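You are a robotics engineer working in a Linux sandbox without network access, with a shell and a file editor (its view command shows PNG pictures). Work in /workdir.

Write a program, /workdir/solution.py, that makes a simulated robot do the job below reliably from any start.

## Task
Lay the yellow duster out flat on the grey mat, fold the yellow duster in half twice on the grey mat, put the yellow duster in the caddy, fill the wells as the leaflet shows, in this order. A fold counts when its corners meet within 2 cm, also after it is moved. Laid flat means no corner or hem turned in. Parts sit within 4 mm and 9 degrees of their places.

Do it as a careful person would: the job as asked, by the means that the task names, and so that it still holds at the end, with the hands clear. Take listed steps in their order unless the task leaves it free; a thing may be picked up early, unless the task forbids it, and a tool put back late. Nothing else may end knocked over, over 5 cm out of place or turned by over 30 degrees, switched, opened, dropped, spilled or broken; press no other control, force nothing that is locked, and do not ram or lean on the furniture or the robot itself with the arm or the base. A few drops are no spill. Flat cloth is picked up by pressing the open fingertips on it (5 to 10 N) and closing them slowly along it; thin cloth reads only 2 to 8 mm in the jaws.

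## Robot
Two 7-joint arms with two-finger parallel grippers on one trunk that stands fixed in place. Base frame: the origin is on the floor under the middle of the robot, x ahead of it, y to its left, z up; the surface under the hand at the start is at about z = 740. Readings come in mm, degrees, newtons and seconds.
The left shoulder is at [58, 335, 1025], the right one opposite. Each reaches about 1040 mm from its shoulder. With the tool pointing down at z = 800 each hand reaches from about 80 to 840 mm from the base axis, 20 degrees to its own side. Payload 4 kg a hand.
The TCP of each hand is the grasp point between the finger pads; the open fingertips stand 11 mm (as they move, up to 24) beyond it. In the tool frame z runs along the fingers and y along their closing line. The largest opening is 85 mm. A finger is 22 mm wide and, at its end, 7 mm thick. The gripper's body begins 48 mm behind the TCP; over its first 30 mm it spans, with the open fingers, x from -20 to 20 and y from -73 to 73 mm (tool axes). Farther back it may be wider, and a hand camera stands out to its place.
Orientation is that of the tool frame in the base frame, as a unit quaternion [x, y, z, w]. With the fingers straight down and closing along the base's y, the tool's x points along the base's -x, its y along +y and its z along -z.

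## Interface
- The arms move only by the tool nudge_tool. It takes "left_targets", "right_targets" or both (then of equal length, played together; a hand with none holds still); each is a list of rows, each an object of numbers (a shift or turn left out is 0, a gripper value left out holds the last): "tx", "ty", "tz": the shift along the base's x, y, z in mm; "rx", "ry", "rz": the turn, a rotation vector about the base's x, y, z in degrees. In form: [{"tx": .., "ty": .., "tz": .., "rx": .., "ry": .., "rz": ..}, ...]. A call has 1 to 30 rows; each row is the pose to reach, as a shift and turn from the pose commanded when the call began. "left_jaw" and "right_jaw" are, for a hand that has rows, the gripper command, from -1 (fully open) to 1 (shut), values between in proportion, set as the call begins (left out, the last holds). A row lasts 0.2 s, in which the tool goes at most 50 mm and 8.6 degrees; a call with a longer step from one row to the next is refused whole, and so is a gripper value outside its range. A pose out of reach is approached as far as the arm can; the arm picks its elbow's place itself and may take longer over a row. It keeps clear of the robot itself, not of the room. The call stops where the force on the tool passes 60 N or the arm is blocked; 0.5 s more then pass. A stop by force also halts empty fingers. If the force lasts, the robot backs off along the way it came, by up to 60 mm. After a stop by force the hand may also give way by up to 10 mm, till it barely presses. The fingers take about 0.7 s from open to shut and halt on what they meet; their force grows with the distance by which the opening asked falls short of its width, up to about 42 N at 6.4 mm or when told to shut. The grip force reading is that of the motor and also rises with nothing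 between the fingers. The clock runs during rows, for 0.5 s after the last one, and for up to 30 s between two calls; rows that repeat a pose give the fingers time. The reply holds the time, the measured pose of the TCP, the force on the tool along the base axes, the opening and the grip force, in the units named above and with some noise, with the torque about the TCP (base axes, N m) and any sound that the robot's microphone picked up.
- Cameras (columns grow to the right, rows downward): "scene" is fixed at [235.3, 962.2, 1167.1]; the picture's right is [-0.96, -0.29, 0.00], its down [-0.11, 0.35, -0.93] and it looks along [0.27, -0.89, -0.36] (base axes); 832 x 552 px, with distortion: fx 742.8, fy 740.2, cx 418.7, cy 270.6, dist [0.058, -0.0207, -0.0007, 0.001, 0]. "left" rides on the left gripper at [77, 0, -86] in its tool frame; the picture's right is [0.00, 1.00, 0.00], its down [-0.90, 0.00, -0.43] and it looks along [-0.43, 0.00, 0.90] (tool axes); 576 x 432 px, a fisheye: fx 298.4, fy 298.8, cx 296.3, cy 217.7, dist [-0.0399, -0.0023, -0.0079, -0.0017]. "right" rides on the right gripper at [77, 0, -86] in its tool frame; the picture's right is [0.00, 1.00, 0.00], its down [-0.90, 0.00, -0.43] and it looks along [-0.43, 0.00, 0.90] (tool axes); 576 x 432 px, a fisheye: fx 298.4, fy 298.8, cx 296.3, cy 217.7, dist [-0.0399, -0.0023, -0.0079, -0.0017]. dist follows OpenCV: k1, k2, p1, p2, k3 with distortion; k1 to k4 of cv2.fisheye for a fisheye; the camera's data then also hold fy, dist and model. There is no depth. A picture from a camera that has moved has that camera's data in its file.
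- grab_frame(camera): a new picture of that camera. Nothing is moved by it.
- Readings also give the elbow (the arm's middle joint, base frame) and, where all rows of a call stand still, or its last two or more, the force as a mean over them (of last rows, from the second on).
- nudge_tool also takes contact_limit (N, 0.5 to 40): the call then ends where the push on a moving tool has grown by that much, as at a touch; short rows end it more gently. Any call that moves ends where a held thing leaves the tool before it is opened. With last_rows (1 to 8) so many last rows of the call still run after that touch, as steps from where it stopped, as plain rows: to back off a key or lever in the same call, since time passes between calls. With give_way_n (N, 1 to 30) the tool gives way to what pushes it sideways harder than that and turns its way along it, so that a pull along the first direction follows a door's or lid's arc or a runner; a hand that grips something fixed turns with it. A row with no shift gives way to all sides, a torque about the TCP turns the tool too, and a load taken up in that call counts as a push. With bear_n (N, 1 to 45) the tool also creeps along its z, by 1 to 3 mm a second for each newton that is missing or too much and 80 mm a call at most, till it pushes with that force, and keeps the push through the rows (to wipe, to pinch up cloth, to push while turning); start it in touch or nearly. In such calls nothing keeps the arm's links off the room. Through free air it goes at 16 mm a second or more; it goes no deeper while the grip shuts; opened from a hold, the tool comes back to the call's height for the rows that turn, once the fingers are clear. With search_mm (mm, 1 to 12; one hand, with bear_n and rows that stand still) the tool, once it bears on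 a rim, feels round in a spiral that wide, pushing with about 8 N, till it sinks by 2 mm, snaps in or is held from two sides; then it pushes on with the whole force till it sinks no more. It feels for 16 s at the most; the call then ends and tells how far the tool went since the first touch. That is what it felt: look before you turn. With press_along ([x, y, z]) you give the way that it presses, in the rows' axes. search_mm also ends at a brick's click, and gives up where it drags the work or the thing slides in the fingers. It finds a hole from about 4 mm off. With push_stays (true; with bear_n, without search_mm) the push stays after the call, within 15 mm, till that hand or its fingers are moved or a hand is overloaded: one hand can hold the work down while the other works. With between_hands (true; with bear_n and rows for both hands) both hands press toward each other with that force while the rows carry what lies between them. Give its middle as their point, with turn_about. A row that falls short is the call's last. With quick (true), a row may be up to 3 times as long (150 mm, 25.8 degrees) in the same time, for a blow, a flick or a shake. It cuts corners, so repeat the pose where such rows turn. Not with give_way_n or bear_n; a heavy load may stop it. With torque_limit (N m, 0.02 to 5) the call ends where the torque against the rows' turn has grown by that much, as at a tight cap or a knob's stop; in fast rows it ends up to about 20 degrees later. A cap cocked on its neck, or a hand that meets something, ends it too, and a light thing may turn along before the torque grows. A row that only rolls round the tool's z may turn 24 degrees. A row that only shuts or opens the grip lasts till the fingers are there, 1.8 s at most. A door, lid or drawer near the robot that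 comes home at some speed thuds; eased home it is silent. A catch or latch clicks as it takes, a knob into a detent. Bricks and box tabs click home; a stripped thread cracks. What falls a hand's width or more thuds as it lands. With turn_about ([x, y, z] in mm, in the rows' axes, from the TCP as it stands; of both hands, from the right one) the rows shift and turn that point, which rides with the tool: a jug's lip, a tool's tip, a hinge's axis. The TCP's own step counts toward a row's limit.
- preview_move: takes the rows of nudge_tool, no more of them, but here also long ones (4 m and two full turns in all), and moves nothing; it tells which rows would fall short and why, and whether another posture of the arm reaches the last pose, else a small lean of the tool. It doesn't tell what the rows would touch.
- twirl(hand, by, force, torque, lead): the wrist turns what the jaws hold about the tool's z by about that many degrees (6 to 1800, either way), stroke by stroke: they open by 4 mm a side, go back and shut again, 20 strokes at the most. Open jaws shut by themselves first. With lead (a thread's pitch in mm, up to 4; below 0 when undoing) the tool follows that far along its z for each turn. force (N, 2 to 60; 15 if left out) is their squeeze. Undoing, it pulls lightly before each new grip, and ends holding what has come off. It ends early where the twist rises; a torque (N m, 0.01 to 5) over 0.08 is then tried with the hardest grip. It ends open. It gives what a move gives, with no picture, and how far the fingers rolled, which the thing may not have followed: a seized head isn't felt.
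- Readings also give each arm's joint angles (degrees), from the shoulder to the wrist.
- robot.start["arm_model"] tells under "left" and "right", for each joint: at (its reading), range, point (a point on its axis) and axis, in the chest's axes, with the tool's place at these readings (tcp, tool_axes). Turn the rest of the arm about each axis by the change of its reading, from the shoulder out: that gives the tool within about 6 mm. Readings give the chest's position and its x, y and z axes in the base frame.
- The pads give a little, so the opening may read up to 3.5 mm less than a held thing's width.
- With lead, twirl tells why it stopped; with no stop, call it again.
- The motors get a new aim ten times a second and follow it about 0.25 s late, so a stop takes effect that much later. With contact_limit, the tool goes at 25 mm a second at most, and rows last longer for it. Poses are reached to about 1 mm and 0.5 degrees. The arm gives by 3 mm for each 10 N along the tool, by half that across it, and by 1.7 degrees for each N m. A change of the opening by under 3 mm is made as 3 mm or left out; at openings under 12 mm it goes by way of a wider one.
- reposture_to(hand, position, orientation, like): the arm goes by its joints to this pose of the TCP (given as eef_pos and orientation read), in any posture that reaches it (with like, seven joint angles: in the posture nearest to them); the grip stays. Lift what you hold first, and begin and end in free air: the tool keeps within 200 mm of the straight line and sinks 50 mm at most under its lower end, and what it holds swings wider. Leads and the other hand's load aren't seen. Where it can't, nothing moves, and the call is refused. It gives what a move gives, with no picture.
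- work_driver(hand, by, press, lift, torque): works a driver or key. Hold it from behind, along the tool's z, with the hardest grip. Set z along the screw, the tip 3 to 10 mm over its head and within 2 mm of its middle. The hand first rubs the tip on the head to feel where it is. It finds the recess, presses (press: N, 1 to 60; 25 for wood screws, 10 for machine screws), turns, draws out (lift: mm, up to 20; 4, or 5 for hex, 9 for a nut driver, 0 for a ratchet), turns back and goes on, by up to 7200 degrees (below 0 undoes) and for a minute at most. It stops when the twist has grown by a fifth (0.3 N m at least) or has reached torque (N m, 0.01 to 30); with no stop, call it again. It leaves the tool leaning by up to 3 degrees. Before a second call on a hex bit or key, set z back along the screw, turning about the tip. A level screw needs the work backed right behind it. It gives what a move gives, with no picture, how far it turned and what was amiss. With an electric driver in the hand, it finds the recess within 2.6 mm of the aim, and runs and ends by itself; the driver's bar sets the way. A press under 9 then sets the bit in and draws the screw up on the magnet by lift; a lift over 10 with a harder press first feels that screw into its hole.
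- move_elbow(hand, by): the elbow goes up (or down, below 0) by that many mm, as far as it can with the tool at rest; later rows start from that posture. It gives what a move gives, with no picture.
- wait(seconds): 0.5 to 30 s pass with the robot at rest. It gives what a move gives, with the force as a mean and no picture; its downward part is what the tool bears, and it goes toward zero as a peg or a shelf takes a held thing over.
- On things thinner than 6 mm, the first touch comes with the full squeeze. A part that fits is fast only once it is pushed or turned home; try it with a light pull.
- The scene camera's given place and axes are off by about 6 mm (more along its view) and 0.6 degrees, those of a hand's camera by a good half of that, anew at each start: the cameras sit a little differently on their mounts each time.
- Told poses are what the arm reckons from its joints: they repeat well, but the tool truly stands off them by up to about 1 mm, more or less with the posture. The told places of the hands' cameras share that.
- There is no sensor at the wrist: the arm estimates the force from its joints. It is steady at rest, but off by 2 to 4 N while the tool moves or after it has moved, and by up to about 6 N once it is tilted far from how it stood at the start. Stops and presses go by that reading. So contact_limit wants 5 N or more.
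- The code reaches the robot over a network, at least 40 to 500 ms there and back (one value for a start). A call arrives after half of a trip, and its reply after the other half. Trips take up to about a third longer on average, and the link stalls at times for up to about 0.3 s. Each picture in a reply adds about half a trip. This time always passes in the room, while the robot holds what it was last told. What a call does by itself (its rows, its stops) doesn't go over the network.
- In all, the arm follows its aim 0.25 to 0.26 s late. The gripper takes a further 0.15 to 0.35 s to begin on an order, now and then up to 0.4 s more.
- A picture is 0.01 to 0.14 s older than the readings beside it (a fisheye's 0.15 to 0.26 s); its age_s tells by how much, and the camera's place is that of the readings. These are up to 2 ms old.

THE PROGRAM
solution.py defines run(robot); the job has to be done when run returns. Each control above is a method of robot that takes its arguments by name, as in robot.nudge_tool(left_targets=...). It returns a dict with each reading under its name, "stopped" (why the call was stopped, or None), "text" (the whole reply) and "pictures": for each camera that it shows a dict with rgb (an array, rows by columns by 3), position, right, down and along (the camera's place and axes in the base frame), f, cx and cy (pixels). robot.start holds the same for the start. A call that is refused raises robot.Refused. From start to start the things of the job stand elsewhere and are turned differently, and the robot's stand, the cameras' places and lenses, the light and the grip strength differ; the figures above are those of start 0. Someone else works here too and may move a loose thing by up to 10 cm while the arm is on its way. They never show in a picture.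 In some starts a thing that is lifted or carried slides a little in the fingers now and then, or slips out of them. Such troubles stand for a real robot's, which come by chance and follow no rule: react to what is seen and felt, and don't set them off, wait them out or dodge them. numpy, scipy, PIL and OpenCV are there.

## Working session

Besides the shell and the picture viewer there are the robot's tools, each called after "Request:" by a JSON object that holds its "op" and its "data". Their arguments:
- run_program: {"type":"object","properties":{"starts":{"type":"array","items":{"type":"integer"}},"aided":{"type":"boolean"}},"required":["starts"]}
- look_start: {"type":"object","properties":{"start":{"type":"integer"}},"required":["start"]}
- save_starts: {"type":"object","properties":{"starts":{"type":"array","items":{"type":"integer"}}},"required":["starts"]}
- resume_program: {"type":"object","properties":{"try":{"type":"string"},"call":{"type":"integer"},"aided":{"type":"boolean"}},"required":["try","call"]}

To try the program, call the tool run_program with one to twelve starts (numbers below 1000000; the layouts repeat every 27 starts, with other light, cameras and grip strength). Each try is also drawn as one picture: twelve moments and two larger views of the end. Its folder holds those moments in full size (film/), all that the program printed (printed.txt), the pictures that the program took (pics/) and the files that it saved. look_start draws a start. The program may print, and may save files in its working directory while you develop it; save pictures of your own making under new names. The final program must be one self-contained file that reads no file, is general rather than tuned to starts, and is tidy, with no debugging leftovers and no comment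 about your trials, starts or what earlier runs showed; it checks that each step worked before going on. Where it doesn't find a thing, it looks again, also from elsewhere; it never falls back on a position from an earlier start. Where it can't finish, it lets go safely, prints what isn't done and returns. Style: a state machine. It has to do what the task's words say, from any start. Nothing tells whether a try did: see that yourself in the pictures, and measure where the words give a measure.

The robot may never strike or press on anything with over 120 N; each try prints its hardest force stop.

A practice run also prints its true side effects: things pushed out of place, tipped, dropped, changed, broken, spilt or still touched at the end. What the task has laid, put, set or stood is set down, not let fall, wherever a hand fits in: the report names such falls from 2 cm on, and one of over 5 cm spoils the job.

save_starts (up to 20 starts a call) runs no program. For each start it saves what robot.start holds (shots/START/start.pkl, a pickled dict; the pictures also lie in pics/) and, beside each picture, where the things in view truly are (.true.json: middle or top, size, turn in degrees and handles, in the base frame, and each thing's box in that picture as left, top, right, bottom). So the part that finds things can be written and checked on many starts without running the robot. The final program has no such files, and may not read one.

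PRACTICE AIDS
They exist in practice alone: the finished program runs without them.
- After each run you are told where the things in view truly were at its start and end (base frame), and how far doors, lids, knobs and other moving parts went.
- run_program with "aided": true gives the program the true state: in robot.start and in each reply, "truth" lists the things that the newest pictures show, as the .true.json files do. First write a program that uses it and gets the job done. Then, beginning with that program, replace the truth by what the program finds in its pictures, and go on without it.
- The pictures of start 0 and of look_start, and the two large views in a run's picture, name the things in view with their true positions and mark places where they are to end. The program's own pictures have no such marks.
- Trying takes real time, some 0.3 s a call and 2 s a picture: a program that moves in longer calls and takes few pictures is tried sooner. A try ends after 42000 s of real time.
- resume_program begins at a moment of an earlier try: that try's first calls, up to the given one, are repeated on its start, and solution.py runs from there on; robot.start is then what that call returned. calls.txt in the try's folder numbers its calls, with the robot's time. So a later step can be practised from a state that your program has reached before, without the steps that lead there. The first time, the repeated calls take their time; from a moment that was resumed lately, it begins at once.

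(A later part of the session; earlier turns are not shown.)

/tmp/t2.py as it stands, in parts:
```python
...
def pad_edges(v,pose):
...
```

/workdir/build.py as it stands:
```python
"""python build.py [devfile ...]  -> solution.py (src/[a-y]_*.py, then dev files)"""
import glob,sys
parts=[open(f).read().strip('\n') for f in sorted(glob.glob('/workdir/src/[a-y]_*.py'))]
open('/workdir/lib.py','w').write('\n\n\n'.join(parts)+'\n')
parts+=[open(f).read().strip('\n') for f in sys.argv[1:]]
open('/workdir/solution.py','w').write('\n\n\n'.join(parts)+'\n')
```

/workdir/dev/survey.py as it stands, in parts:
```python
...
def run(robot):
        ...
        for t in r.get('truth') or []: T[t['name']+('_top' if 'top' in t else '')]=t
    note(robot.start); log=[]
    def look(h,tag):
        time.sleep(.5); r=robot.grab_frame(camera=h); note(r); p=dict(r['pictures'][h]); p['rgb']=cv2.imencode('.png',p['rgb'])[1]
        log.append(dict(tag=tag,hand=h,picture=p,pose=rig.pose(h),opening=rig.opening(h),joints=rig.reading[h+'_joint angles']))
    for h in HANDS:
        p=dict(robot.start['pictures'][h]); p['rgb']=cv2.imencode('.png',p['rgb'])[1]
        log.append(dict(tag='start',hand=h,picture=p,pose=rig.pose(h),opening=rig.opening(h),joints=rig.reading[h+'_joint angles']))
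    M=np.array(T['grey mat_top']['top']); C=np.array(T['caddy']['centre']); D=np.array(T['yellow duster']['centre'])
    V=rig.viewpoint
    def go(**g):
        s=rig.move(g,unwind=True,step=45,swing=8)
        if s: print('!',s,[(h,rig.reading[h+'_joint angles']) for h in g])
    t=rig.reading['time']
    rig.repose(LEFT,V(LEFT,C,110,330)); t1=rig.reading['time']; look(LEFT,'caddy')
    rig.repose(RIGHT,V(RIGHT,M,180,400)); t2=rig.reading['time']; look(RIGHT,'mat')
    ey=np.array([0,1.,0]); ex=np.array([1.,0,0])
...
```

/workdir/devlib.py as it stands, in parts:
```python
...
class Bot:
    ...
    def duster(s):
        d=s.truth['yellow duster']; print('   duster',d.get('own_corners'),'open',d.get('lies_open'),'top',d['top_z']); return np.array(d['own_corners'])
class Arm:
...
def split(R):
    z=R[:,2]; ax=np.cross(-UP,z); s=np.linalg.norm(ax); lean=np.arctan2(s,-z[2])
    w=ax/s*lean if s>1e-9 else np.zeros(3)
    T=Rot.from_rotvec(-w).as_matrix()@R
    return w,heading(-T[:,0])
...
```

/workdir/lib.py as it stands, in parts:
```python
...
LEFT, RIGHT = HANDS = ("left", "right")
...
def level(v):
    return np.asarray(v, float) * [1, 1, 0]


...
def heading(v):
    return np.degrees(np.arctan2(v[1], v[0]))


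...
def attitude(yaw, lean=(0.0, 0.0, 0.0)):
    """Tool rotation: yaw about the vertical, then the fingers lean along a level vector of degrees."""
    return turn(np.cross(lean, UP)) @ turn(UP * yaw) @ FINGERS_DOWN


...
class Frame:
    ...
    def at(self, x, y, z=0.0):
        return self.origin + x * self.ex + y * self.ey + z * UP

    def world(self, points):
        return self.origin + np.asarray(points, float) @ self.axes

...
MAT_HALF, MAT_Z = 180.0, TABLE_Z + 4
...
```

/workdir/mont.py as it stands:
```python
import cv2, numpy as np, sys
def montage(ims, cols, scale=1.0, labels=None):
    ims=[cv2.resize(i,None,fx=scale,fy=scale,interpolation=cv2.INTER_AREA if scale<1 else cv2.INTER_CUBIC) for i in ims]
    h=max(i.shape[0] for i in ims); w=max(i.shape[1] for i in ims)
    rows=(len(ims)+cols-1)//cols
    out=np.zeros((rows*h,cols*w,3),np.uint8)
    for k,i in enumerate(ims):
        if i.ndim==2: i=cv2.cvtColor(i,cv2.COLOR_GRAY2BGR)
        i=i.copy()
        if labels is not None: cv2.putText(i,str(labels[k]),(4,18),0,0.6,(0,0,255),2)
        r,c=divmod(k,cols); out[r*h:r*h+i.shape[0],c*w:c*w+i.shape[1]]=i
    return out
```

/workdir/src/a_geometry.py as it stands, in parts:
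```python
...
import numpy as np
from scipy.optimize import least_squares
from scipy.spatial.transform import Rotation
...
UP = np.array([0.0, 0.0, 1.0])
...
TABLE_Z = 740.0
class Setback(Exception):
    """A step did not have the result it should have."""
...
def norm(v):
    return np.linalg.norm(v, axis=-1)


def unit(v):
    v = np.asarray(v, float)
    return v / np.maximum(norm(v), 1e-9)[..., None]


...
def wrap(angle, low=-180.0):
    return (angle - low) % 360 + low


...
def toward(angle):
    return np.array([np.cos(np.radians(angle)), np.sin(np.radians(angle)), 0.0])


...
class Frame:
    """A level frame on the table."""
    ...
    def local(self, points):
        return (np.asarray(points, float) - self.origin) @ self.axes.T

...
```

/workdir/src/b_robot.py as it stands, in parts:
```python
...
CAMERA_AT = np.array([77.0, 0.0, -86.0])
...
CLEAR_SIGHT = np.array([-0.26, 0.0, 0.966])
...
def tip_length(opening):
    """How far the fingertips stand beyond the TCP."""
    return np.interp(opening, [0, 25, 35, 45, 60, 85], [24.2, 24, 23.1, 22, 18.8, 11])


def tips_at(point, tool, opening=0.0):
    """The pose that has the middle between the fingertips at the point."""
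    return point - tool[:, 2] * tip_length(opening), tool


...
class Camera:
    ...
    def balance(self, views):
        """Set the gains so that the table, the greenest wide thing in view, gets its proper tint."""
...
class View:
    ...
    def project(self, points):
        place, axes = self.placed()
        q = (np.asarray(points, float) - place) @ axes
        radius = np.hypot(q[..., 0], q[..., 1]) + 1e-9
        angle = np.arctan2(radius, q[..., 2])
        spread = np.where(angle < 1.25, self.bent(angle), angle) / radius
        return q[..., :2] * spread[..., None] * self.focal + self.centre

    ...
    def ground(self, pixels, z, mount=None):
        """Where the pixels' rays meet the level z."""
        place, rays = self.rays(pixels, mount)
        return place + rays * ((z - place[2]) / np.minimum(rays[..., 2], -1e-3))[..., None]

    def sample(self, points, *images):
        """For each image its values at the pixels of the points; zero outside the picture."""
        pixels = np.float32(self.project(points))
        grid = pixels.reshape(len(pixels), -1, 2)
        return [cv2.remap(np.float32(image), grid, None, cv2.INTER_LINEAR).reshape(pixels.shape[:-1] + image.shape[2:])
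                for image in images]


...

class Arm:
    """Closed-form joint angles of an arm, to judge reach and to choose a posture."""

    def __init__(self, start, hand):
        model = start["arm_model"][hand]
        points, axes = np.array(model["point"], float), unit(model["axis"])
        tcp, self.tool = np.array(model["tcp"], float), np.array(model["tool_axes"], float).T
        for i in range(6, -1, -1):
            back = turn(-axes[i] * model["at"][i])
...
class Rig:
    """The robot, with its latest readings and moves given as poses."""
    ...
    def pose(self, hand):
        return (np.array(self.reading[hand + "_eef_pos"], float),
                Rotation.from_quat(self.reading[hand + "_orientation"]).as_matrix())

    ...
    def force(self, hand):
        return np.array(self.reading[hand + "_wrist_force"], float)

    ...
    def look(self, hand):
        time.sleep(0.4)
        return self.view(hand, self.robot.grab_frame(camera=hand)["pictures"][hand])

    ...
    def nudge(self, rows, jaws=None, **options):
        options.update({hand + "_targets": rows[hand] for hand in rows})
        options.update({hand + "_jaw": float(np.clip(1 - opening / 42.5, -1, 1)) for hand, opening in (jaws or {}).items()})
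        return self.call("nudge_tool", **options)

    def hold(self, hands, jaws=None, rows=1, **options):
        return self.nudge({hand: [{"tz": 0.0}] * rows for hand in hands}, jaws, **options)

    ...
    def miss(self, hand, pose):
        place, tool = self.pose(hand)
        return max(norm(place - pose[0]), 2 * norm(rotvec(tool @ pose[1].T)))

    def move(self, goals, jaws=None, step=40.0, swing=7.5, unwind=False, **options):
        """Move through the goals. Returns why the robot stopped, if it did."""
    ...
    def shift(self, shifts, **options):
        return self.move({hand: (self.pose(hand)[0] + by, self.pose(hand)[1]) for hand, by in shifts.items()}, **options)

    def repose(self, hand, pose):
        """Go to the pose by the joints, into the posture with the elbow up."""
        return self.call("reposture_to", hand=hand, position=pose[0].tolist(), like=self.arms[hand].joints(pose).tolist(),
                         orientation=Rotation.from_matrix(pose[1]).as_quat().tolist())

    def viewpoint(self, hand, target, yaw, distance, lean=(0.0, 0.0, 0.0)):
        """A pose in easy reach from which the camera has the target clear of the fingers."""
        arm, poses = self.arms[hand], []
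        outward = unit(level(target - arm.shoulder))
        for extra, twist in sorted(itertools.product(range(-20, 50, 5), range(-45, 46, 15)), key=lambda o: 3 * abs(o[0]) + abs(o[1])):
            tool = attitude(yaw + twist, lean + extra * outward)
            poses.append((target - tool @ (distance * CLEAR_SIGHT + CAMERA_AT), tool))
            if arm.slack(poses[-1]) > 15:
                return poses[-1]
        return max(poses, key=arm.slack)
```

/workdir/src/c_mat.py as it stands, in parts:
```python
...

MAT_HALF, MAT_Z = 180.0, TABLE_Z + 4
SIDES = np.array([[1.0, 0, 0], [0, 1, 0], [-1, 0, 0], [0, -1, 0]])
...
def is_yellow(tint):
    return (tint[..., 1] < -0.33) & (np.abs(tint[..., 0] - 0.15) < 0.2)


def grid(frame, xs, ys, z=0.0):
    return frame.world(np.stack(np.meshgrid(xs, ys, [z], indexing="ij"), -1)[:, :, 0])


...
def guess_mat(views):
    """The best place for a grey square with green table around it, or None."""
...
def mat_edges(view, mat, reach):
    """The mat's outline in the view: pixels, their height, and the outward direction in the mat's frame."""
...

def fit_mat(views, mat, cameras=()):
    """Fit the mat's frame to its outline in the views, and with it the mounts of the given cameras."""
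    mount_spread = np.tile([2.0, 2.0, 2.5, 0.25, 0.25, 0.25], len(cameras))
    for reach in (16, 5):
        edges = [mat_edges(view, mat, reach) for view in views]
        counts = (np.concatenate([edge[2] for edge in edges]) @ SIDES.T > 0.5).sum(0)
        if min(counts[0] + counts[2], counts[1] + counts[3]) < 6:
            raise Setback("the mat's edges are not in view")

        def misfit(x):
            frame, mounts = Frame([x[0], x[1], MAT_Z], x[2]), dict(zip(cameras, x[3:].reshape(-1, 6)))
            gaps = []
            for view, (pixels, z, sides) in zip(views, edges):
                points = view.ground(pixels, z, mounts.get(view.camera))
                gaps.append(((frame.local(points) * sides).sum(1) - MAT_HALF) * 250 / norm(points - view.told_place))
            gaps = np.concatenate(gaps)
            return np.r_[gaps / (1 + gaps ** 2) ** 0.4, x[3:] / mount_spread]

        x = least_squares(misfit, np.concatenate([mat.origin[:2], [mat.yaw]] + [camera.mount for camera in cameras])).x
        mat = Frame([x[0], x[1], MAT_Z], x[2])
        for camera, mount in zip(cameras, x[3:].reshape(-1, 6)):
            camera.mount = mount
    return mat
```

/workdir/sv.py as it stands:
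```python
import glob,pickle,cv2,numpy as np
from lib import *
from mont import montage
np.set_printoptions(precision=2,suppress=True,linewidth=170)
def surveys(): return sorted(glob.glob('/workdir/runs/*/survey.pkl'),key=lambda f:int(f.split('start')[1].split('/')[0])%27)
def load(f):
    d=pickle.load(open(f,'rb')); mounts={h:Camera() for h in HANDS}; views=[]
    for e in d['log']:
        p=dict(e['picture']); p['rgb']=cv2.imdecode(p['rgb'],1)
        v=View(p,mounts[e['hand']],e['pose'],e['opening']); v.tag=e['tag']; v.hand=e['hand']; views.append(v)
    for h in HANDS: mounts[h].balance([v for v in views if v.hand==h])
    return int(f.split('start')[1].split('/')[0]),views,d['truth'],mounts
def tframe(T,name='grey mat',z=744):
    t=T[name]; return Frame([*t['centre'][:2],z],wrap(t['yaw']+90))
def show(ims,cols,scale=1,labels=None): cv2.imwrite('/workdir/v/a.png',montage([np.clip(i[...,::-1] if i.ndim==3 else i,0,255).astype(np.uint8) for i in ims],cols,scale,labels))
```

```bash
cd /workdir; python - <<'E'
s=open('src/c_mat.py').read()
a=s.index('def fit_mat')
s=s[:a]+'''def pad_edges(view):
    """The borders of the open fingers' dark pads: pixels, and for each a point, the way and the inward side in the tool frame."""
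    lines = [([x, y, z], UP, [-np.sign(x), 0, 0]) for x in (13.5, -10.2) for y in (-42.25, 42.25) for z in range(4, -21, -6)]
    lines += [([x, y, 10.2], SIDES[0], -UP) for x in range(-4, 9, 3) for y in (-42.25, 42.25)]
    points, ways, inward = (np.array(part, float) for part in zip(*lines))
    pixels, ahead, within = (view.project(view.pose[0] + (points + by) @ view.pose[1].T) for by in (0, ways, inward))
    along = unit(ahead - pixels)
    across = along[:, ::-1] * [1, -1]
    across *= np.sign(((pixels - within) * across).sum(1))[:, None]
    steps, grey = np.arange(-9, 9.1, 0.25), view.rgb.mean(2)
    profiles = sum(cv2.remap(grey, np.float32((pixels + k * along)[:, None] + across[:, None] * steps[:, None]), None, cv2.INTER_LINEAR)
                   for k in range(-3, 4)) / 7
    slope = gaussian_filter1d(profiles, 3, axis=1, order=1)
    peaks = (slope[:, 1:-1] > np.maximum(slope[:, :-2], 1.0)) & (slope[:, 1:-1] >= slope[:, 2:])
    pixels += across * steps[peaks.argmax(1) + 1, None]
    return [part[peaks.any(1)] for part in (pixels, points, ways, inward)]


def pad_gaps(view, edges, mount):
    pixels, points, ways, inward = edges
    place, rays = view.rays(pixels, mount)
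    normals = unit(np.cross(rays @ view.pose[1], ways))
    return ((points - (place - view.pose[0]) @ view.pose[1]) * normals).sum(1) * np.sign((normals * inward).sum(1))


def robust(gaps):
    """Residuals in which outliers count for little."""
    return gaps / (1 + gaps ** 2) ** 0.4


def fit_mat(views, mat, cameras=()):
    """Fit the mat's frame to its outline in the views; with it the given cameras' mounts, from views with open fingers."""
    spread = np.tile([2.5, 2.5, 4.0, 0.25, 0.25, 0.25], len(cameras))
    for reach, with_pads in ((16, False), (5, True)):
        edges = [mat_edges(view, mat, reach) for view in views]
        pads = [(view, pad_edges(view)) for view in views if with_pads and view.camera in cameras]
        counts = (np.concatenate([edge[2] for edge in edges]) @ SIDES.T > 0.5).sum(0)
        if min(counts[0] + counts[2], counts[1] + counts[3]) < 6:
            raise Setback("the mat's edges are not in view")

        def misfit(x):
            frame, mounts = Frame([x[0], x[1], MAT_Z], x[2]), dict(zip(cameras, x[3:].reshape(-1, 6)))
            gaps = [3 * pad_gaps(view, pad, mounts[view.camera]) for view, pad in pads]
            for view, (pixels, z, sides) in zip(views, edges):
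                points = view.ground(pixels, z, mounts.get(view.camera))
                gaps.append(((frame.local(points) * sides).sum(1) - MAT_SEEN_HALF) * 400 / norm(points - view.told_place))
            return np.r_[robust(np.concatenate(gaps)), x[3:] / spread]

        x = least_squares(misfit, np.concatenate([mat.origin[:2], [mat.yaw]] + [camera.mount for camera in cameras])).x
        mat = Frame([x[0], x[1], MAT_Z], x[2])
        for camera, mount in zip(cameras, x[3:].reshape(-1, 6)):
            camera.mount = mount
    return mat
'''
s=s.replace("MAT_HALF, MAT_Z = 180.0, TABLE_Z + 4","MAT_HALF, MAT_SEEN_HALF, MAT_Z = 180.0, 179.3, TABLE_Z + 4")
open('src/c_mat.py','w').write(s)
s=open('src/a_geometry.py').read()
s=s.replace("from scipy.optimize","from scipy.ndimage import gaussian_filter1d\nfrom scipy.optimize")
open('src/a_geometry.py','w').write(s)
E
cat > src/d_duster.py <<'E'
# ---------------------------------------------------------------- seeing the duster

DUSTER = 302.0


class Patch:
    """The largest yellow patch on a level of a frame, seen from above. Its points are in that frame."""

    def __init__(self, views, frame, xs, ys, z=1.0):
        xs, ys = np.arange(*xs, 1.0), np.arange(*ys, 1.0)
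        cells = grid(frame, xs, ys, z)
        yellow, known = np.zeros((2, len(xs), len(ys)), bool)
        for view in views:
            tint, clear = view.sample(cells, view.tint, view.clear)
            yellow |= is_yellow(tint) & (clear > 0.99) & ~known
            known |= clear > 0.99
        known[[0, -1]] = known[:, [0, -1]] = False
        solid = cv2.morphologyEx(np.uint8(yellow), cv2.MORPH_OPEN, np.ones((3, 3), np.uint8))
        contours = cv2.findContours(solid, cv2.RETR_EXTERNAL, cv2.CHAIN_APPROX_NONE)[0]
        contour = max(contours, key=cv2.contourArea, default=None)
        if contour is None or cv2.contourArea(contour) < 1500:
            raise Setback("the duster is not in view")
        j, i = contour[:, 0].T
        self.frame, self.area = frame, cv2.contourArea(contour)
        self.outline = np.c_[xs[i], ys[j], np.full(len(i), z)]
        self.is_edge = cv2.erode(np.uint8(known), np.ones((5, 5), np.uint8))[i, j] > 0
        self.edge = self.outline[self.is_edge]
        centre, size, angle = cv2.minAreaRect(np.float32(self.outline[:, :2]))
        self.centre, self.yaw = np.array([*centre, z]), wrap(2 * 2 * angle) / 4
        self.size = np.ptp(self.outline @ toward(self.yaw)), np.ptp(self.outline @ toward(self.yaw + 90))

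    def corner(self, angle):
        """The corner that points toward the angle, or None where it is hidden."""
        way = toward(angle)
        tip = (self.outline @ way).argmax()
        if not self.is_edge[norm(self.outline - self.outline[tip]) < 6].all():
            return None
        return self.outline[tip] + 1.5 * way

    def corners(self, yaw=None):
        """Far right, far left, near left and near right."""
        yaw = self.yaw if yaw is None else yaw
        return [self.corner(yaw + angle) for angle in (-45, 45, 135, 225)]

    def extent(self, angle, low, high):
        """How far the edge lies toward the angle, in the band from low to high across it. None where hidden."""
        along, across = self.outline @ toward(angle), self.outline @ np.abs(toward(angle + 90))
        ends = []
        for middle in np.arange(low, high + 1, 2.0):
            band = np.flatnonzero(np.abs(across - middle) < 1)
            if len(band) and self.is_edge[band[along[band].argmax()]]:
                ends.append(along[band].max() + 0.5)
        return float(np.median(ends)) if len(ends) > 2 else None
E
python build.py; python - <<'E'
from sv import *
import time
ims=[]
for f in surveys():
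    s,views,T,cams=load(f); M=tframe(T); t=time.time()
    g=guess_mat([v for v in views if v.tag=='start'])
    vs=[v for v in views if v.tag in('start','mat')]
    m=fit_mat(vs,g,list(cams.values()))
    pickle.dump((cams['left'].mount,cams['right'].mount,m.origin,m.yaw),open(f.replace('survey.pkl','calib.pkl'),'wb'))
    P=Patch([v for v in views if v.tag=='duster'],m,(-250,550),(-560,0),-3)
    C=m.local(T['yellow duster']['own_corners']); c=P.corners()
    print(s%27,(m.origin-M.origin)[:2].round(1),'yaw %.0f'%P.yaw,np.round(P.size),'%.2f'%(P.area/302**2),*[None if a is None else (a-b)[:2].round() for a,b in zip(c,C)],'%.1f'%(time.time()-t))
E
```

```text
0 [ 0.1 -0.3] yaw 12 [316. 305.] 0.98 [-1.  1.] [ 1. -1.] [-1. -2.] [-1.  6.] 1.0
1 [-1.3  0.5] yaw 22 [317. 303.] 0.97 [-3. -1.] [ 0. -0.] [0. 1.] [-7.  8.] 1.2
2 [-0.1  0.3] yaw 20 [318. 302.] 0.97 [-1.  0.] [3. 1.] [0. 1.] [-5.  6.] 1.0
3 [0.3 0.1] yaw 30 [318. 303.] 0.97 [-1. -2.] [ 1. -0.] [-0.  1.] [-8.  7.] 1.0
4 [ 1.1 -0.3] yaw -2 [314. 308.] 0.98 [-2.  1.] [ 3. -2.] None [-1.  2.] 1.0
5 [-0.7 -0.3] yaw 10 [317. 305.] 0.98 [-1.  1.] [-0. -0.] [ 1. -1.] [1. 6.] 3.4
6 [0.2 0.2] yaw 6 [318. 303.] 0.97 [-0.  2.] [-1.  1.] [1. 1.] [2. 8.] 1.0
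7 [ 0.5 -0.2] yaw 16 [313. 311.] 0.98 [-1. -0.] [-0. -1.] [-0. -2.] [0. 2.] 1.1
8 [-0.5  0.3] yaw 21 [307. 307.] 0.95 [-3.  1.] [-1.  0.] [-0.  0.] [  2. -15.] 1.0
9 [-0.2  1.1] yaw 11 [318. 301.] 0.94 [-1.  2.] [-1. -1.] [-1. -3.] [-21. -16.] 1.2
10 [-0.6 -1. ] yaw 31 [318. 303.] 0.94 [-2. -1.] [ 1. -0.] [-0.  1.] [-52. -45.] 1.2
11 [-1.1  0.8] yaw 19 [314. 303.] 0.92 [-2.  1.] [ 0. -0.] [-1. -1.] [-47. -50.] 1.4
12 [0.  0.1] yaw 6 [315. 307.] 0.98 [0. 1.] [0. 1.] [ 0. -1.] [2. 1.] 1.1
13 [-0.  -0.3] yaw 8 [313. 300.] 0.93 [-4.  3.] [ 0. -0.] [-1. -1.] [-13.  10.] 0.9
14 [-0.8  0.2] yaw 7 [315. 303.] 0.97 [-0.  1.] [0. 0.] [ 0. -1.] [0. 7.] 1.0
15 [-0.6 -0.4] yaw 25 [317. 303.] 0.96 [-1.  1.] [2. 1.] [0. 1.] [-13.   6.] 1.0
16 [0.2 0.3] yaw 11 [309. 309.] 0.96 [1. 2.] [2. 1.] [ 0. -0.] [  2. -16.] 1.1
17 [-0.2 -0.5] yaw 19 [319. 303.] 0.94 [-1.  0.] [0. 0.] [-1. -0.] [-38. -45.] 0.9
18 [ 0.8 -0.8] yaw 23 [313. 310.] 0.98 [-1. -1.] [1. 0.] [ 1. -0.] [  0. -11.] 0.9
19 [ 0.4 -0.7] yaw 18 [315. 303.] 0.92 [-2. -1.] [ 2. -2.] [ 0. -0.] [-22. -37.] 0.8
20 [-1.2 -0.3] yaw 27 [315. 304.] 0.97 [-4. -1.] [-1. -0.] [-2. -0.] [-13. -12.] 1.9
21 [1.1 0.9] yaw 11 [308. 305.] 0.94 [-0.  1.] [ 2. -0.] [0. 0.] [-9. 15.] 1.3
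22 [-0.6  0.5] yaw 11 [318. 303.] 0.94 [-1.  2.] [ 0. -0.] [-1. -2.] [ -1. -14.] 1.3
23 [-0.1  0.1] yaw 2 [318. 303.] 0.97 [-0.  1.] [1. 1.] [-0. -1.] [-3. 12.] 0.9
24 [0.3 0.6] yaw 29 [319. 303.] 0.96 [-2.  0.] [-0.  0.] [1. 1.] [  0. -18.] 1.1
25 [ 0.1 -0.2] yaw 39 [314. 308.] 0.97 [-2. -2.] [ 2. -1.] [-0.  1.] [  1. -17.] 1.1
26 [-0.8  0.5] yaw -1 [311. 307.] 0.98 [-4.  2.] [ 1. -1.] [ 1. -0.] [-1.  2.] 1.1
```

```bash
cd /workdir; python - <<'E'
s=open('src/b_robot.py').read()
s=s.replace('''    def viewpoint(self''','''    def go(self, goals, **options):
        stopped = self.move(goals, **options)
        if stopped:
            raise Setback(f"a move was stopped: {stopped}")

    def fly(self, goals, jaws=None, height=TRAVEL_Z):
        """Go to the goals through free air: up, across and down."""
        def raised(pose):
            return np.r_[pose[0][:2], max(pose[0][2], height)], pose[1]

        legs = {hand: [raised(self.pose(hand)), raised(goal), goal] for hand, goal in goals.items()}
        if self.move(legs, jaws, step=45, swing=8, unwind=True):
            for hand, goal in goals.items():
                if self.miss(hand, goal) > 8:
                    self.move({hand: raised(self.pose(hand))})
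                    self.repose(hand, raised(goal))
            self.go(goals, jaws=jaws)

    def roomy(self, hand, choices, poses_of, slack=4.0):
        """The first choice whose poses leave the arm that much slack, else the one that leaves most."""
        def least(choice):
            return min(self.arms[hand].slack(pose) for pose in poses_of(choice))

        choices = list(choices)
        return next((choice for choice in choices if least(choice) >= slack), None) or max(choices, key=least)

    def viewpoint(self''')
a=s.index('        arm, poses = self.arms[hand], []')
s=s[:a]+'''        outward = unit(level(target - self.arms[hand].shoulder))
        tools = [attitude(yaw + twist, lean + extra * outward) for extra, twist in
                 sorted(itertools.product(range(-20, 50, 5), range(-45, 46, 15)), key=lambda o: 3 * abs(o[0]) + abs(o[1]))]
        poses = [(target - tool @ (distance * CLEAR_SIGHT + CAMERA_AT), tool) for tool in tools]
        return self.roomy(hand, poses, lambda pose: [pose], 15)

    def look_at(self, hand, target, yaw, distance, lean=(0.0, 0.0, 0.0)):
        self.fly({hand: self.viewpoint(hand, target, yaw, distance, lean)})
        return self.look(hand)
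'''
s=s.replace('''        choices = list(choices)
        return next((choice for choice in choices if least(choice) >= slack), None) or max(choices, key=least)
''','''        for choice in choices:
            if least(choice) >= slack:
                return choice
        return max(choices, key=least)
''')
s=s.replace('''def tips_at(''','''def tips_on(point, tool, opening):
    """The pose that has the fingertips' lowest edge at the point."""
    return point - tool[:, 2] * tip_length(opening) + tool[:, 0] * np.clip(8 * tool[2, 0], -1, 1) * 11, tool


def tips_at(''')
s=s.replace('''class Arm:''','''TRAVEL_Z = TABLE_Z + 140


class Arm:''')
open('src/b_robot.py','w').write(s)
E
cat > src/h_cloth.py <<'E'
# ---------------------------------------------------------------- handling the duster

PINCH = 46.0
HEM = 14.0
PRESS = {"bear_n": 7, "press_along": [0, 0, -1]}
SIGN = {LEFT: 1, RIGHT: -1}


def pad_at(point, tool, opening, outward):
    """The pose that has the outer pad's end over the point, the finger's lowest edge at its height."""
    across = tool[:, 1] * np.sign(tool[:, 1] @ outward)
    lift = max(0.0, -7 * across[2]) + 11 * abs(tool[2, 0])
    return point - tool[:, 2] * tip_length(opening) - across * opening / 2 + UP * lift, tool


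class ClothHands(Rig):
    """The grips for cloth."""

    def press(self, hands):
        for _ in range(4):
            self.hold(hands, rows=3, **PRESS)
            if all(self.force(hand)[2] > PRESS["bear_n"] - 2.5 for hand in hands):
                return
        raise Setback("the fingertips found nothing to press on")

    def check_grip(self, hands, least=0.6):
        for hand in hands:
            if self.opening(hand) < least:
                raise Setback(f"the {hand} hand does not hold the duster")

    def pinch(self, places):
        """Press the open fingertips on the cloth and close them slowly along it. Places are points with tools."""
        self.go({hand: [tips_on(point + UP * z, tool, PINCH) for z in (30, 2)] for hand, (point, tool) in places.items()})
        self.press(places)
        for opening in np.linspace(PINCH, 13, 8)[1:]:
            self.hold(places, dict.fromkeys(places, opening), **PRESS)
        self.shift(dict.fromkeys(places, UP * 1.2))
        for _ in range(2):
            self.hold(places, dict.fromkeys(places, 0))
        self.check_grip(places, 1.0)

    def wipe(self, shifts, jaws=None):
        """Slide the fingertips along the cloth, pressing on it."""
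        shares = (0.3, 0.7, 1, 1)
        self.nudge({hand: [{"tx": by[0] * k, "ty": by[1] * k} for k in shares] for hand, by in shifts.items()}, jaws, **PRESS)

    def scoop(self, edges, inward, tools, openings):
        """Slide a finger under the layers that stand over the mat's edge, and shut on them.

        Edges are points at the foot of the mat's edge; tools(hand, share) leans the finger in by that share.
        """
        def poses(way, z, share=1.0, opening=99):
            return {hand: pad_at(edge + inward * way + UP * z, tools(hand, share), min(opening, openings[hand]), -inward)
                    for hand, edge in edges.items()}

        def path(*steps):
            return {hand: [poses(*step)[hand] for step in steps] for hand in edges}

        self.go(path((-14, 20), (-14, -0.3)), jaws=openings, step=8)
        self.go(path((-1, -0.3)), step=1.5)
        self.go(path((2, 4), (12, 13), (19, 15)), step=1.5)
        for opening, z, share in ((32, 14, 0.6), (20, 12, 0.2), (12, 11, 0), (0, 11, 0)):
            self.move(poses(19, z, share, opening), dict.fromkeys(edges, opening), step=3, swing=3)
        self.hold(edges, dict.fromkeys(edges, 0))
        self.check_grip(edges, 1.0)

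    def carry(self, paths, **options):
        """Move with the cloth in the hands, and check that it is still there."""
        stopped = self.move(paths, **{"swing": 5, **options})
        self.check_grip(paths)
        if stopped:
            raise Setback(f"a move with the duster was stopped: {stopped}")


class DusterSteps:
    """The states that bring the duster from the table into the caddy."""

    def park(self, *hands):
        self.rig.fly({hand: (self.mat.at(-80, SIGN[hand] * 290, 240), self.mat.tool(180 - SIGN[hand] * 50)) for hand in hands})

    def see_mat_top(self):
        """The duster on the mat, seen by the left hand with the right one out of the way."""
        self.park(RIGHT)
        view = self.rig.look_at(LEFT, self.mat.at(-25, -15), 90, 380)
        return Patch([view], self.mat, (-280, 280), (-280, 280))

    def find_duster(self):
        """Look for the duster beside the mat, from more places until its left corners are seen."""
        views, aim = [], self.mat.at(160, -310)
        for yaw, distance in ((290, 400), (200, 400), (120, 400), (200, 480)):
            views.append(self.rig.look_at(RIGHT, aim, yaw, distance))
            try:
                patch = Patch(views[::-1], self.mat, (-300, 600), (-620, 300), -3)
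            except Setback:
                aim = self.mat.at(0, -150)
                continue
            aim = self.mat.world(patch.centre)
            if all(corner is not None for corner in patch.corners()[1:3]) and patch.is_edge.mean() > 0.85:
                self.duster = patch
                return self.lay_flat
        raise Setback("the duster's corners were not found")

    def pinch_corner(self, hand, corner, angle, inset, tool):
        """Look at the corner again from close by, then pinch at the inset from it."""
        rig, mat = self.rig, self.mat
        rig.fly({hand: tips_on(mat.world(corner + inset) + UP * 70, tool, PINCH)}, {hand: PINCH})
        near = [(value - 70, value + 70) for value in corner[:2]]
        seen = Patch([rig.look(hand)], mat, *near, corner[2]).corner(angle)
        if seen is not None and norm(seen - corner) > 25:
            raise Setback("the duster has been moved")
        point = mat.world((corner if seen is None else seen) + inset)
        rig.pinch({hand: (point + UP * 2, tool)})
        return point

    def lay_flat(self):
        """Pinch the two left corners, let the duster hang out beside the mat and draw it down onto it."""
        rig, mat = self.rig, self.mat
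        far, near = self.duster.corners()[1:3]
        yaw, deep, edge = heading(far - near), PINCH / 2 + 11, DUSTER / 2
        along, inward = toward(yaw), toward(yaw - 90)
        insets = {RIGHT: -along * HEM + inward * deep, LEFT: along * deep + inward * HEM}
        ends = {RIGHT: mat.at(edge - HEM, edge - deep - PINCH / 2, 1), LEFT: mat.at(deep + PINCH / 2 - edge, edge - HEM, 1)}

        def tool(hand, lean, turned):
            return attitude(mat.yaw + turned + (90 if hand == LEFT else 180), lean * toward(mat.yaw + turned - (90 if hand == LEFT else 0)))

        leans = {LEFT: 48, RIGHT: rig.roomy(RIGHT, range(10, 62, 2), lambda lean: [
            tips_at(mat.world(far + insets[RIGHT]) + UP * 80, tool(RIGHT, lean, yaw)),
            tips_at(ends[RIGHT] + UP * 40, tool(RIGHT, lean, 0))], 8)}
        rig.fly({LEFT: tips_at(mat.at(-20, mat.local(mat.world(near))[1] + 290, 190), tool(LEFT, 48, yaw))})
        grips = {RIGHT: self.pinch_corner(RIGHT, far, yaw + 45, insets[RIGHT], tool(RIGHT, leans[RIGHT], yaw))}
        slack = -toward(mat.yaw + yaw) * 20 + UP * 8
        rig.shift({RIGHT: slack})
        grips[RIGHT] += slack
        grips[LEFT] = self.pinch_corner(LEFT, near, yaw + 135, insets[LEFT], tool(LEFT, 48, yaw))

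        hung = {LEFT: ends[LEFT] - mat.ey * 312 + UP * 300, RIGHT: ends[RIGHT] - mat.ey * 270 + UP * 258}
        rig.carry({hand: [tips_on(grips[hand] + (hung[hand] - grips[hand]) * [t, t, t ** 0.7], tool(hand, leans[hand], yaw * (1 - t)), 0)
                          for t in np.linspace(0, 1, 9)[1:]] for hand in HANDS}, step=25)
        low = {LEFT: 38, RIGHT: leans[RIGHT]}
        rig.carry({hand: [tips_on(point, tool(hand, lean, 0), 0) for point, lean in (
            (hung[hand] + mat.ey * 20 - UP * 30, leans[hand]), (ends[hand] - mat.ey * 45 + UP * 45, low[hand]),
            (ends[hand] - mat.ey * 8 + UP * 22, low[hand]), (ends[hand] - mat.ey * 8 + UP * 3, low[hand]))] for hand in HANDS}, step=20)
        rig.press(HANDS)
        rig.wipe({LEFT: -mat.ex * PINCH / 2, RIGHT: mat.ey * PINCH / 2}, dict.fromkeys(HANDS, PINCH + 2))
        rig.wipe(dict.fromkeys(HANDS, mat.ey * 8))
        return self.check_flat

    def check_flat(self):
        self.duster = self.see_mat_top()
        return self.fold_once

    def fold_once(self):
        """Lift the duster by the middles of its side edges and lay it down double, hems at the mat's near edge."""
        rig, mat, patch = self.rig, self.mat, self.duster
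        corners = patch.corners()
        middles = {LEFT: (corners[1] + corners[2]) / 2, RIGHT: (corners[0] + corners[3]) / 2}
        for hand, middle in middles.items():
            middle[1] = SIGN[hand] * (patch.extent(90 * SIGN[hand], middle[0] - 25, middle[0] + 25) - 16)
        crease = middles[LEFT] - middles[RIGHT]
        places = {hand: (mat.world(middles[hand]), mat.tool(heading(crease) + (0 if hand == LEFT else 180))) for hand in HANDS}
        rig.fly({hand: tips_at(point + UP * 60, tool) for hand, (point, tool) in places.items()}, dict.fromkeys(HANDS, PINCH))
        rig.pinch(places)

        right = -MAT_HALF - 5 + (middles[RIGHT] - corners[0]) @ unit(crease)
        sides = {RIGHT: right, LEFT: right + norm(crease)}

        def spine(hand, x, z, lean=10):
            return tips_at(mat.at(x, sides[hand], z), mat.tool(180 - 90 * SIGN[hand], -lean))

        rig.carry({hand: [(rig.pose(hand)[0] + UP * 100, rig.pose(hand)[1]), spine(hand, -231, 161)] for hand in HANDS}, step=20)
        rig.carry({hand: [spine(hand, *way) for way in ((-221, 124), (-151, 82), (-90, 28), (-70, 10))] for hand in HANDS}, step=10)
        pull = dict.fromkeys(HANDS, -70.0)
        for _ in range(4):
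            hems = {hand: Patch([rig.look(hand)], mat, (-250, -100), (sides[hand] - 90, sides[hand] + 90), -1).extent(
                180, sides[hand] - 25 - 15 * SIGN[hand], sides[hand] + 25 - 15 * SIGN[hand]) for hand in HANDS}
            if None in hems.values():
                raise Setback("the duster's hems are not in view")
            over = {hand: max(0.0, hems[hand] - MAT_HALF - 7) for hand in HANDS}
            if max(over.values()) < 1.5:
                break
            pull = {hand: pull[hand] + 0.9 * over[hand] for hand in HANDS}
            rig.carry({hand: spine(hand, pull[hand], 8) for hand in HANDS}, step=4)
        rig.move({hand: spine(hand, pull[hand] + 6, 6) for hand in HANDS}, dict.fromkeys(HANDS, 16), step=4)
        rig.go({hand: [spine(hand, pull[hand] + 30, 8), spine(hand, pull[hand] + 35, 80, 5)] for hand in HANDS}, step=10)
        return self.check_strip

    def check_strip(self):
        self.duster = self.see_mat_top()
        return self.fold_twice

    def fold_twice(self):
        """Scoop up the strip's right end and turn it over onto the left end."""
        rig, mat = self.rig, self.mat
        end = self.duster.extent(90, -170, -60)
        xs, yaws, openings = {LEFT: -167, RIGHT: -62}, {LEFT: 0, RIGHT: 180}, {LEFT: 56, RIGHT: 44}
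        edges = {hand: mat.at(xs[hand], -MAT_HALF, -4) for hand in HANDS}
        out = {RIGHT: 0, LEFT: rig.roomy(LEFT, range(0, 36, 3), lambda lean: [
            pad_at(edges[LEFT] - mat.ey * 14 + UP * 30, mat.tool(0, lean, 8), 56, -mat.ey)], 0)}

        def tool(hand, lean):
            return mat.tool(yaws[hand], out[hand], lean)

        def leaning_in(hand, share):
            return tool(hand, share * (8 if hand == LEFT else 10))

        hover = {hand: pad_at(edges[hand] - mat.ey * 14 + UP * 30, leaning_in(hand, 1), openings[hand], -mat.ey) for hand in HANDS}
        rig.fly({RIGHT: (hover[RIGHT][0] + UP * 80, hover[RIGHT][1])}, {RIGHT: openings[RIGHT]})
        rig.fly(hover, openings, TABLE_Z + 80)
        rig.scoop(edges, mat.ey, leaning_in, openings)

        back = {hand: rig.roomy(hand, (20, 15, 10, 5, 0), lambda lean: [tips_at(mat.at(xs[hand], end + 12, 22), tool(hand, -lean))])
                for hand in HANDS}

        def path(*steps):
            return {hand: [tips_at(mat.at(xs[hand], y, z), tool(hand, -share * back[hand])) for y, z, share in steps] for hand in HANDS}

        rig.carry(path((-140, 55, 0), (-90, 90, 0.25), (-30, 100, 0.5), (30, 85, 0.5),
                       (end - 45, 50, 0.75), (end - 19, 22, 1), (end - 14, 11, 1)), step=12)
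        rig.move(path((end - 4, 12, 1)), dict.fromkeys(HANDS, 24), step=4)
        rig.go(path((end + 12, 22, 1), (end + 20, 100, 0.5)), step=12, swing=5)
        return self.check_packet

    def check_packet(self):
        self.duster = self.see_mat_top()
        return None
E
cat > src/y_job.py <<'E'
# ---------------------------------------------------------------- the state machine

class Job(DusterSteps):
    """Each state is a method that returns the next one."""

    def __init__(self, robot):
        self.rig = ClothHands(robot)
        self.first_views = {hand: self.rig.view(hand, robot.start["pictures"][hand]) for hand in HANDS}
        self.mat = self.duster = None

    def survey(self):
        """Find the mat, and calibrate both hands' cameras on it."""
        rig, views = self.rig, list(self.first_views.values())
        for view in views:
            view.camera.balance([view])
        self.mat = guess_mat(views)
        if self.mat is None:
            raise Setback("the mat was not found")
        rig.repose(LEFT, rig.viewpoint(LEFT, self.mat.at(0, 330), 130, 330))
        rig.repose(RIGHT, rig.viewpoint(RIGHT, self.mat.origin, 150, 380))
        views += [rig.look(RIGHT), rig.look_at(RIGHT, self.mat.at(0, -30), 310, 350)]
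        self.park(RIGHT)
        views += [rig.look_at(LEFT, self.mat.origin, yaw, distance) for yaw, distance in ((230, 380), (60, 340))]
        for camera in rig.cameras.values():
            camera.balance([view for view in views if view.camera is camera])
        self.mat = fit_mat(views, self.mat, list(rig.cameras.values()))
        self.park(LEFT)
        return self.find_duster

    def run(self):
        state = self.survey
        while state:
            try:
                state = state()
            except Setback as setback:
                print(f"{state.__name__}: {setback}")
                return


def run(robot):
    Job(robot).run()
E
cat > dev/log.py <<'E'
# dev logging
import pickle, functools
LOG=open('log.txt','w'); TRUTH={}; VIEWS=[]
def log(*a): print(*a,file=LOG,flush=True)
def note(r):
    for t in r.get('truth') or []: TRUTH[t['name']+('_top' if 'top' in t else '')]=t
class Spy:
    def __init__(s,robot): s.r=robot; s.start=robot.start; s.Refused=robot.Refused; s.n=0; note(robot.start)
    def __getattr__(s,name):
        def f(**k):
            r=getattr(s.r,name)(**k); s.n+=1; note(r)
            if name=='grab_frame': log(s.n,'look',k['camera'],rel())
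            elif name!='preview_move':
                hs=[h for h in HANDS if h+'_targets' in k or k.get('hand')==h]
                log(s.n,name[:5],'t%.0f'%r['time'],*['%s p%s F%s w%.1f g%.0f q%s'%(h[0],np.round(r[h+'_eef_pos']).astype(int).tolist(),np.round(r[h+'_wrist_force']).astype(int).tolist(),r[h+'_width'],r[h+'_grip_force'],np.round(r[h+'_joint angles']).astype(int).tolist()) for h in hs],r['stopped'] or '',r.get('sound') or '')
            return r
        return f
def rel():
    if 'yellow duster' not in TRUTH or 'grey mat' not in TRUTH: return ''
    t=TRUTH['grey mat']; m=JOB.mat if JOB and JOB.mat else Frame([*t['centre'][:2],744],wrap(t['yaw']+90)); d=TRUTH['yellow duster']
    return '%s top %d open %.2f'%(np.round(m.local(d['own_corners'])).astype(int).tolist(),d['top_z']-744,d['lies_open'])
JOB=None
def traced(f):
    @functools.wraps(f)
    def g(self,*a,**k):
        log('##',f.__name__,self.rig.robot.n,rel())
        pickle.dump(dict(state=f.__name__,cameras={h:(c.mount,c.gains) for h,c in self.rig.cameras.items()},mat=self.mat and (self.mat.origin,self.mat.yaw)),open('state.pkl','wb'))
        try: return f(self,*a,**k)
        except Setback as e: log('!!',f.__name__,e); raise
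    return g
for name in 'survey find_duster lay_flat check_flat fold_once check_strip fold_twice check_packet stow check_stowed find_bottles fetch insert check_wells finish recover'.split():
    if hasattr(Job,name): setattr(Job,name,traced(getattr(Job,name)))
_view=Rig.view
def view(self,hand,picture):
    p=dict(picture); p['rgb']=cv2.imencode('.png',p['rgb'])[1]
    pickle.dump(dict(hand=hand,picture=p,pose=self.pose(hand),opening=self.opening(hand),truth=dict(TRUTH),mount=self.cameras[hand].mount,gains=self.cameras[hand].gains),open('view%03d%s.pkl'%(self.robot.n,hand[0]),'wb'))
    return _view(self,hand,picture)
Rig.view=view
def run(robot):
    global JOB
    JOB=Job(Spy(robot)); JOB.run(); log('## end',JOB.rig.robot.n,rel())
E
cat > st.sh <<'E'
#!/bin/bash
# states of each start of a run
for d in $(ls -d runs/$1_start* | sort -V); do s=${d##*start}; echo "== $s ($((s%27)))"; grep -E "${2:-^(## (check|end|fold|lay)|!!)}" $d/log.txt | cut -c1-${3:-150}; done
E
python build.py dev/log.py; python -c "import solution"; rm -f log.txt
```

```text
(no output)
```

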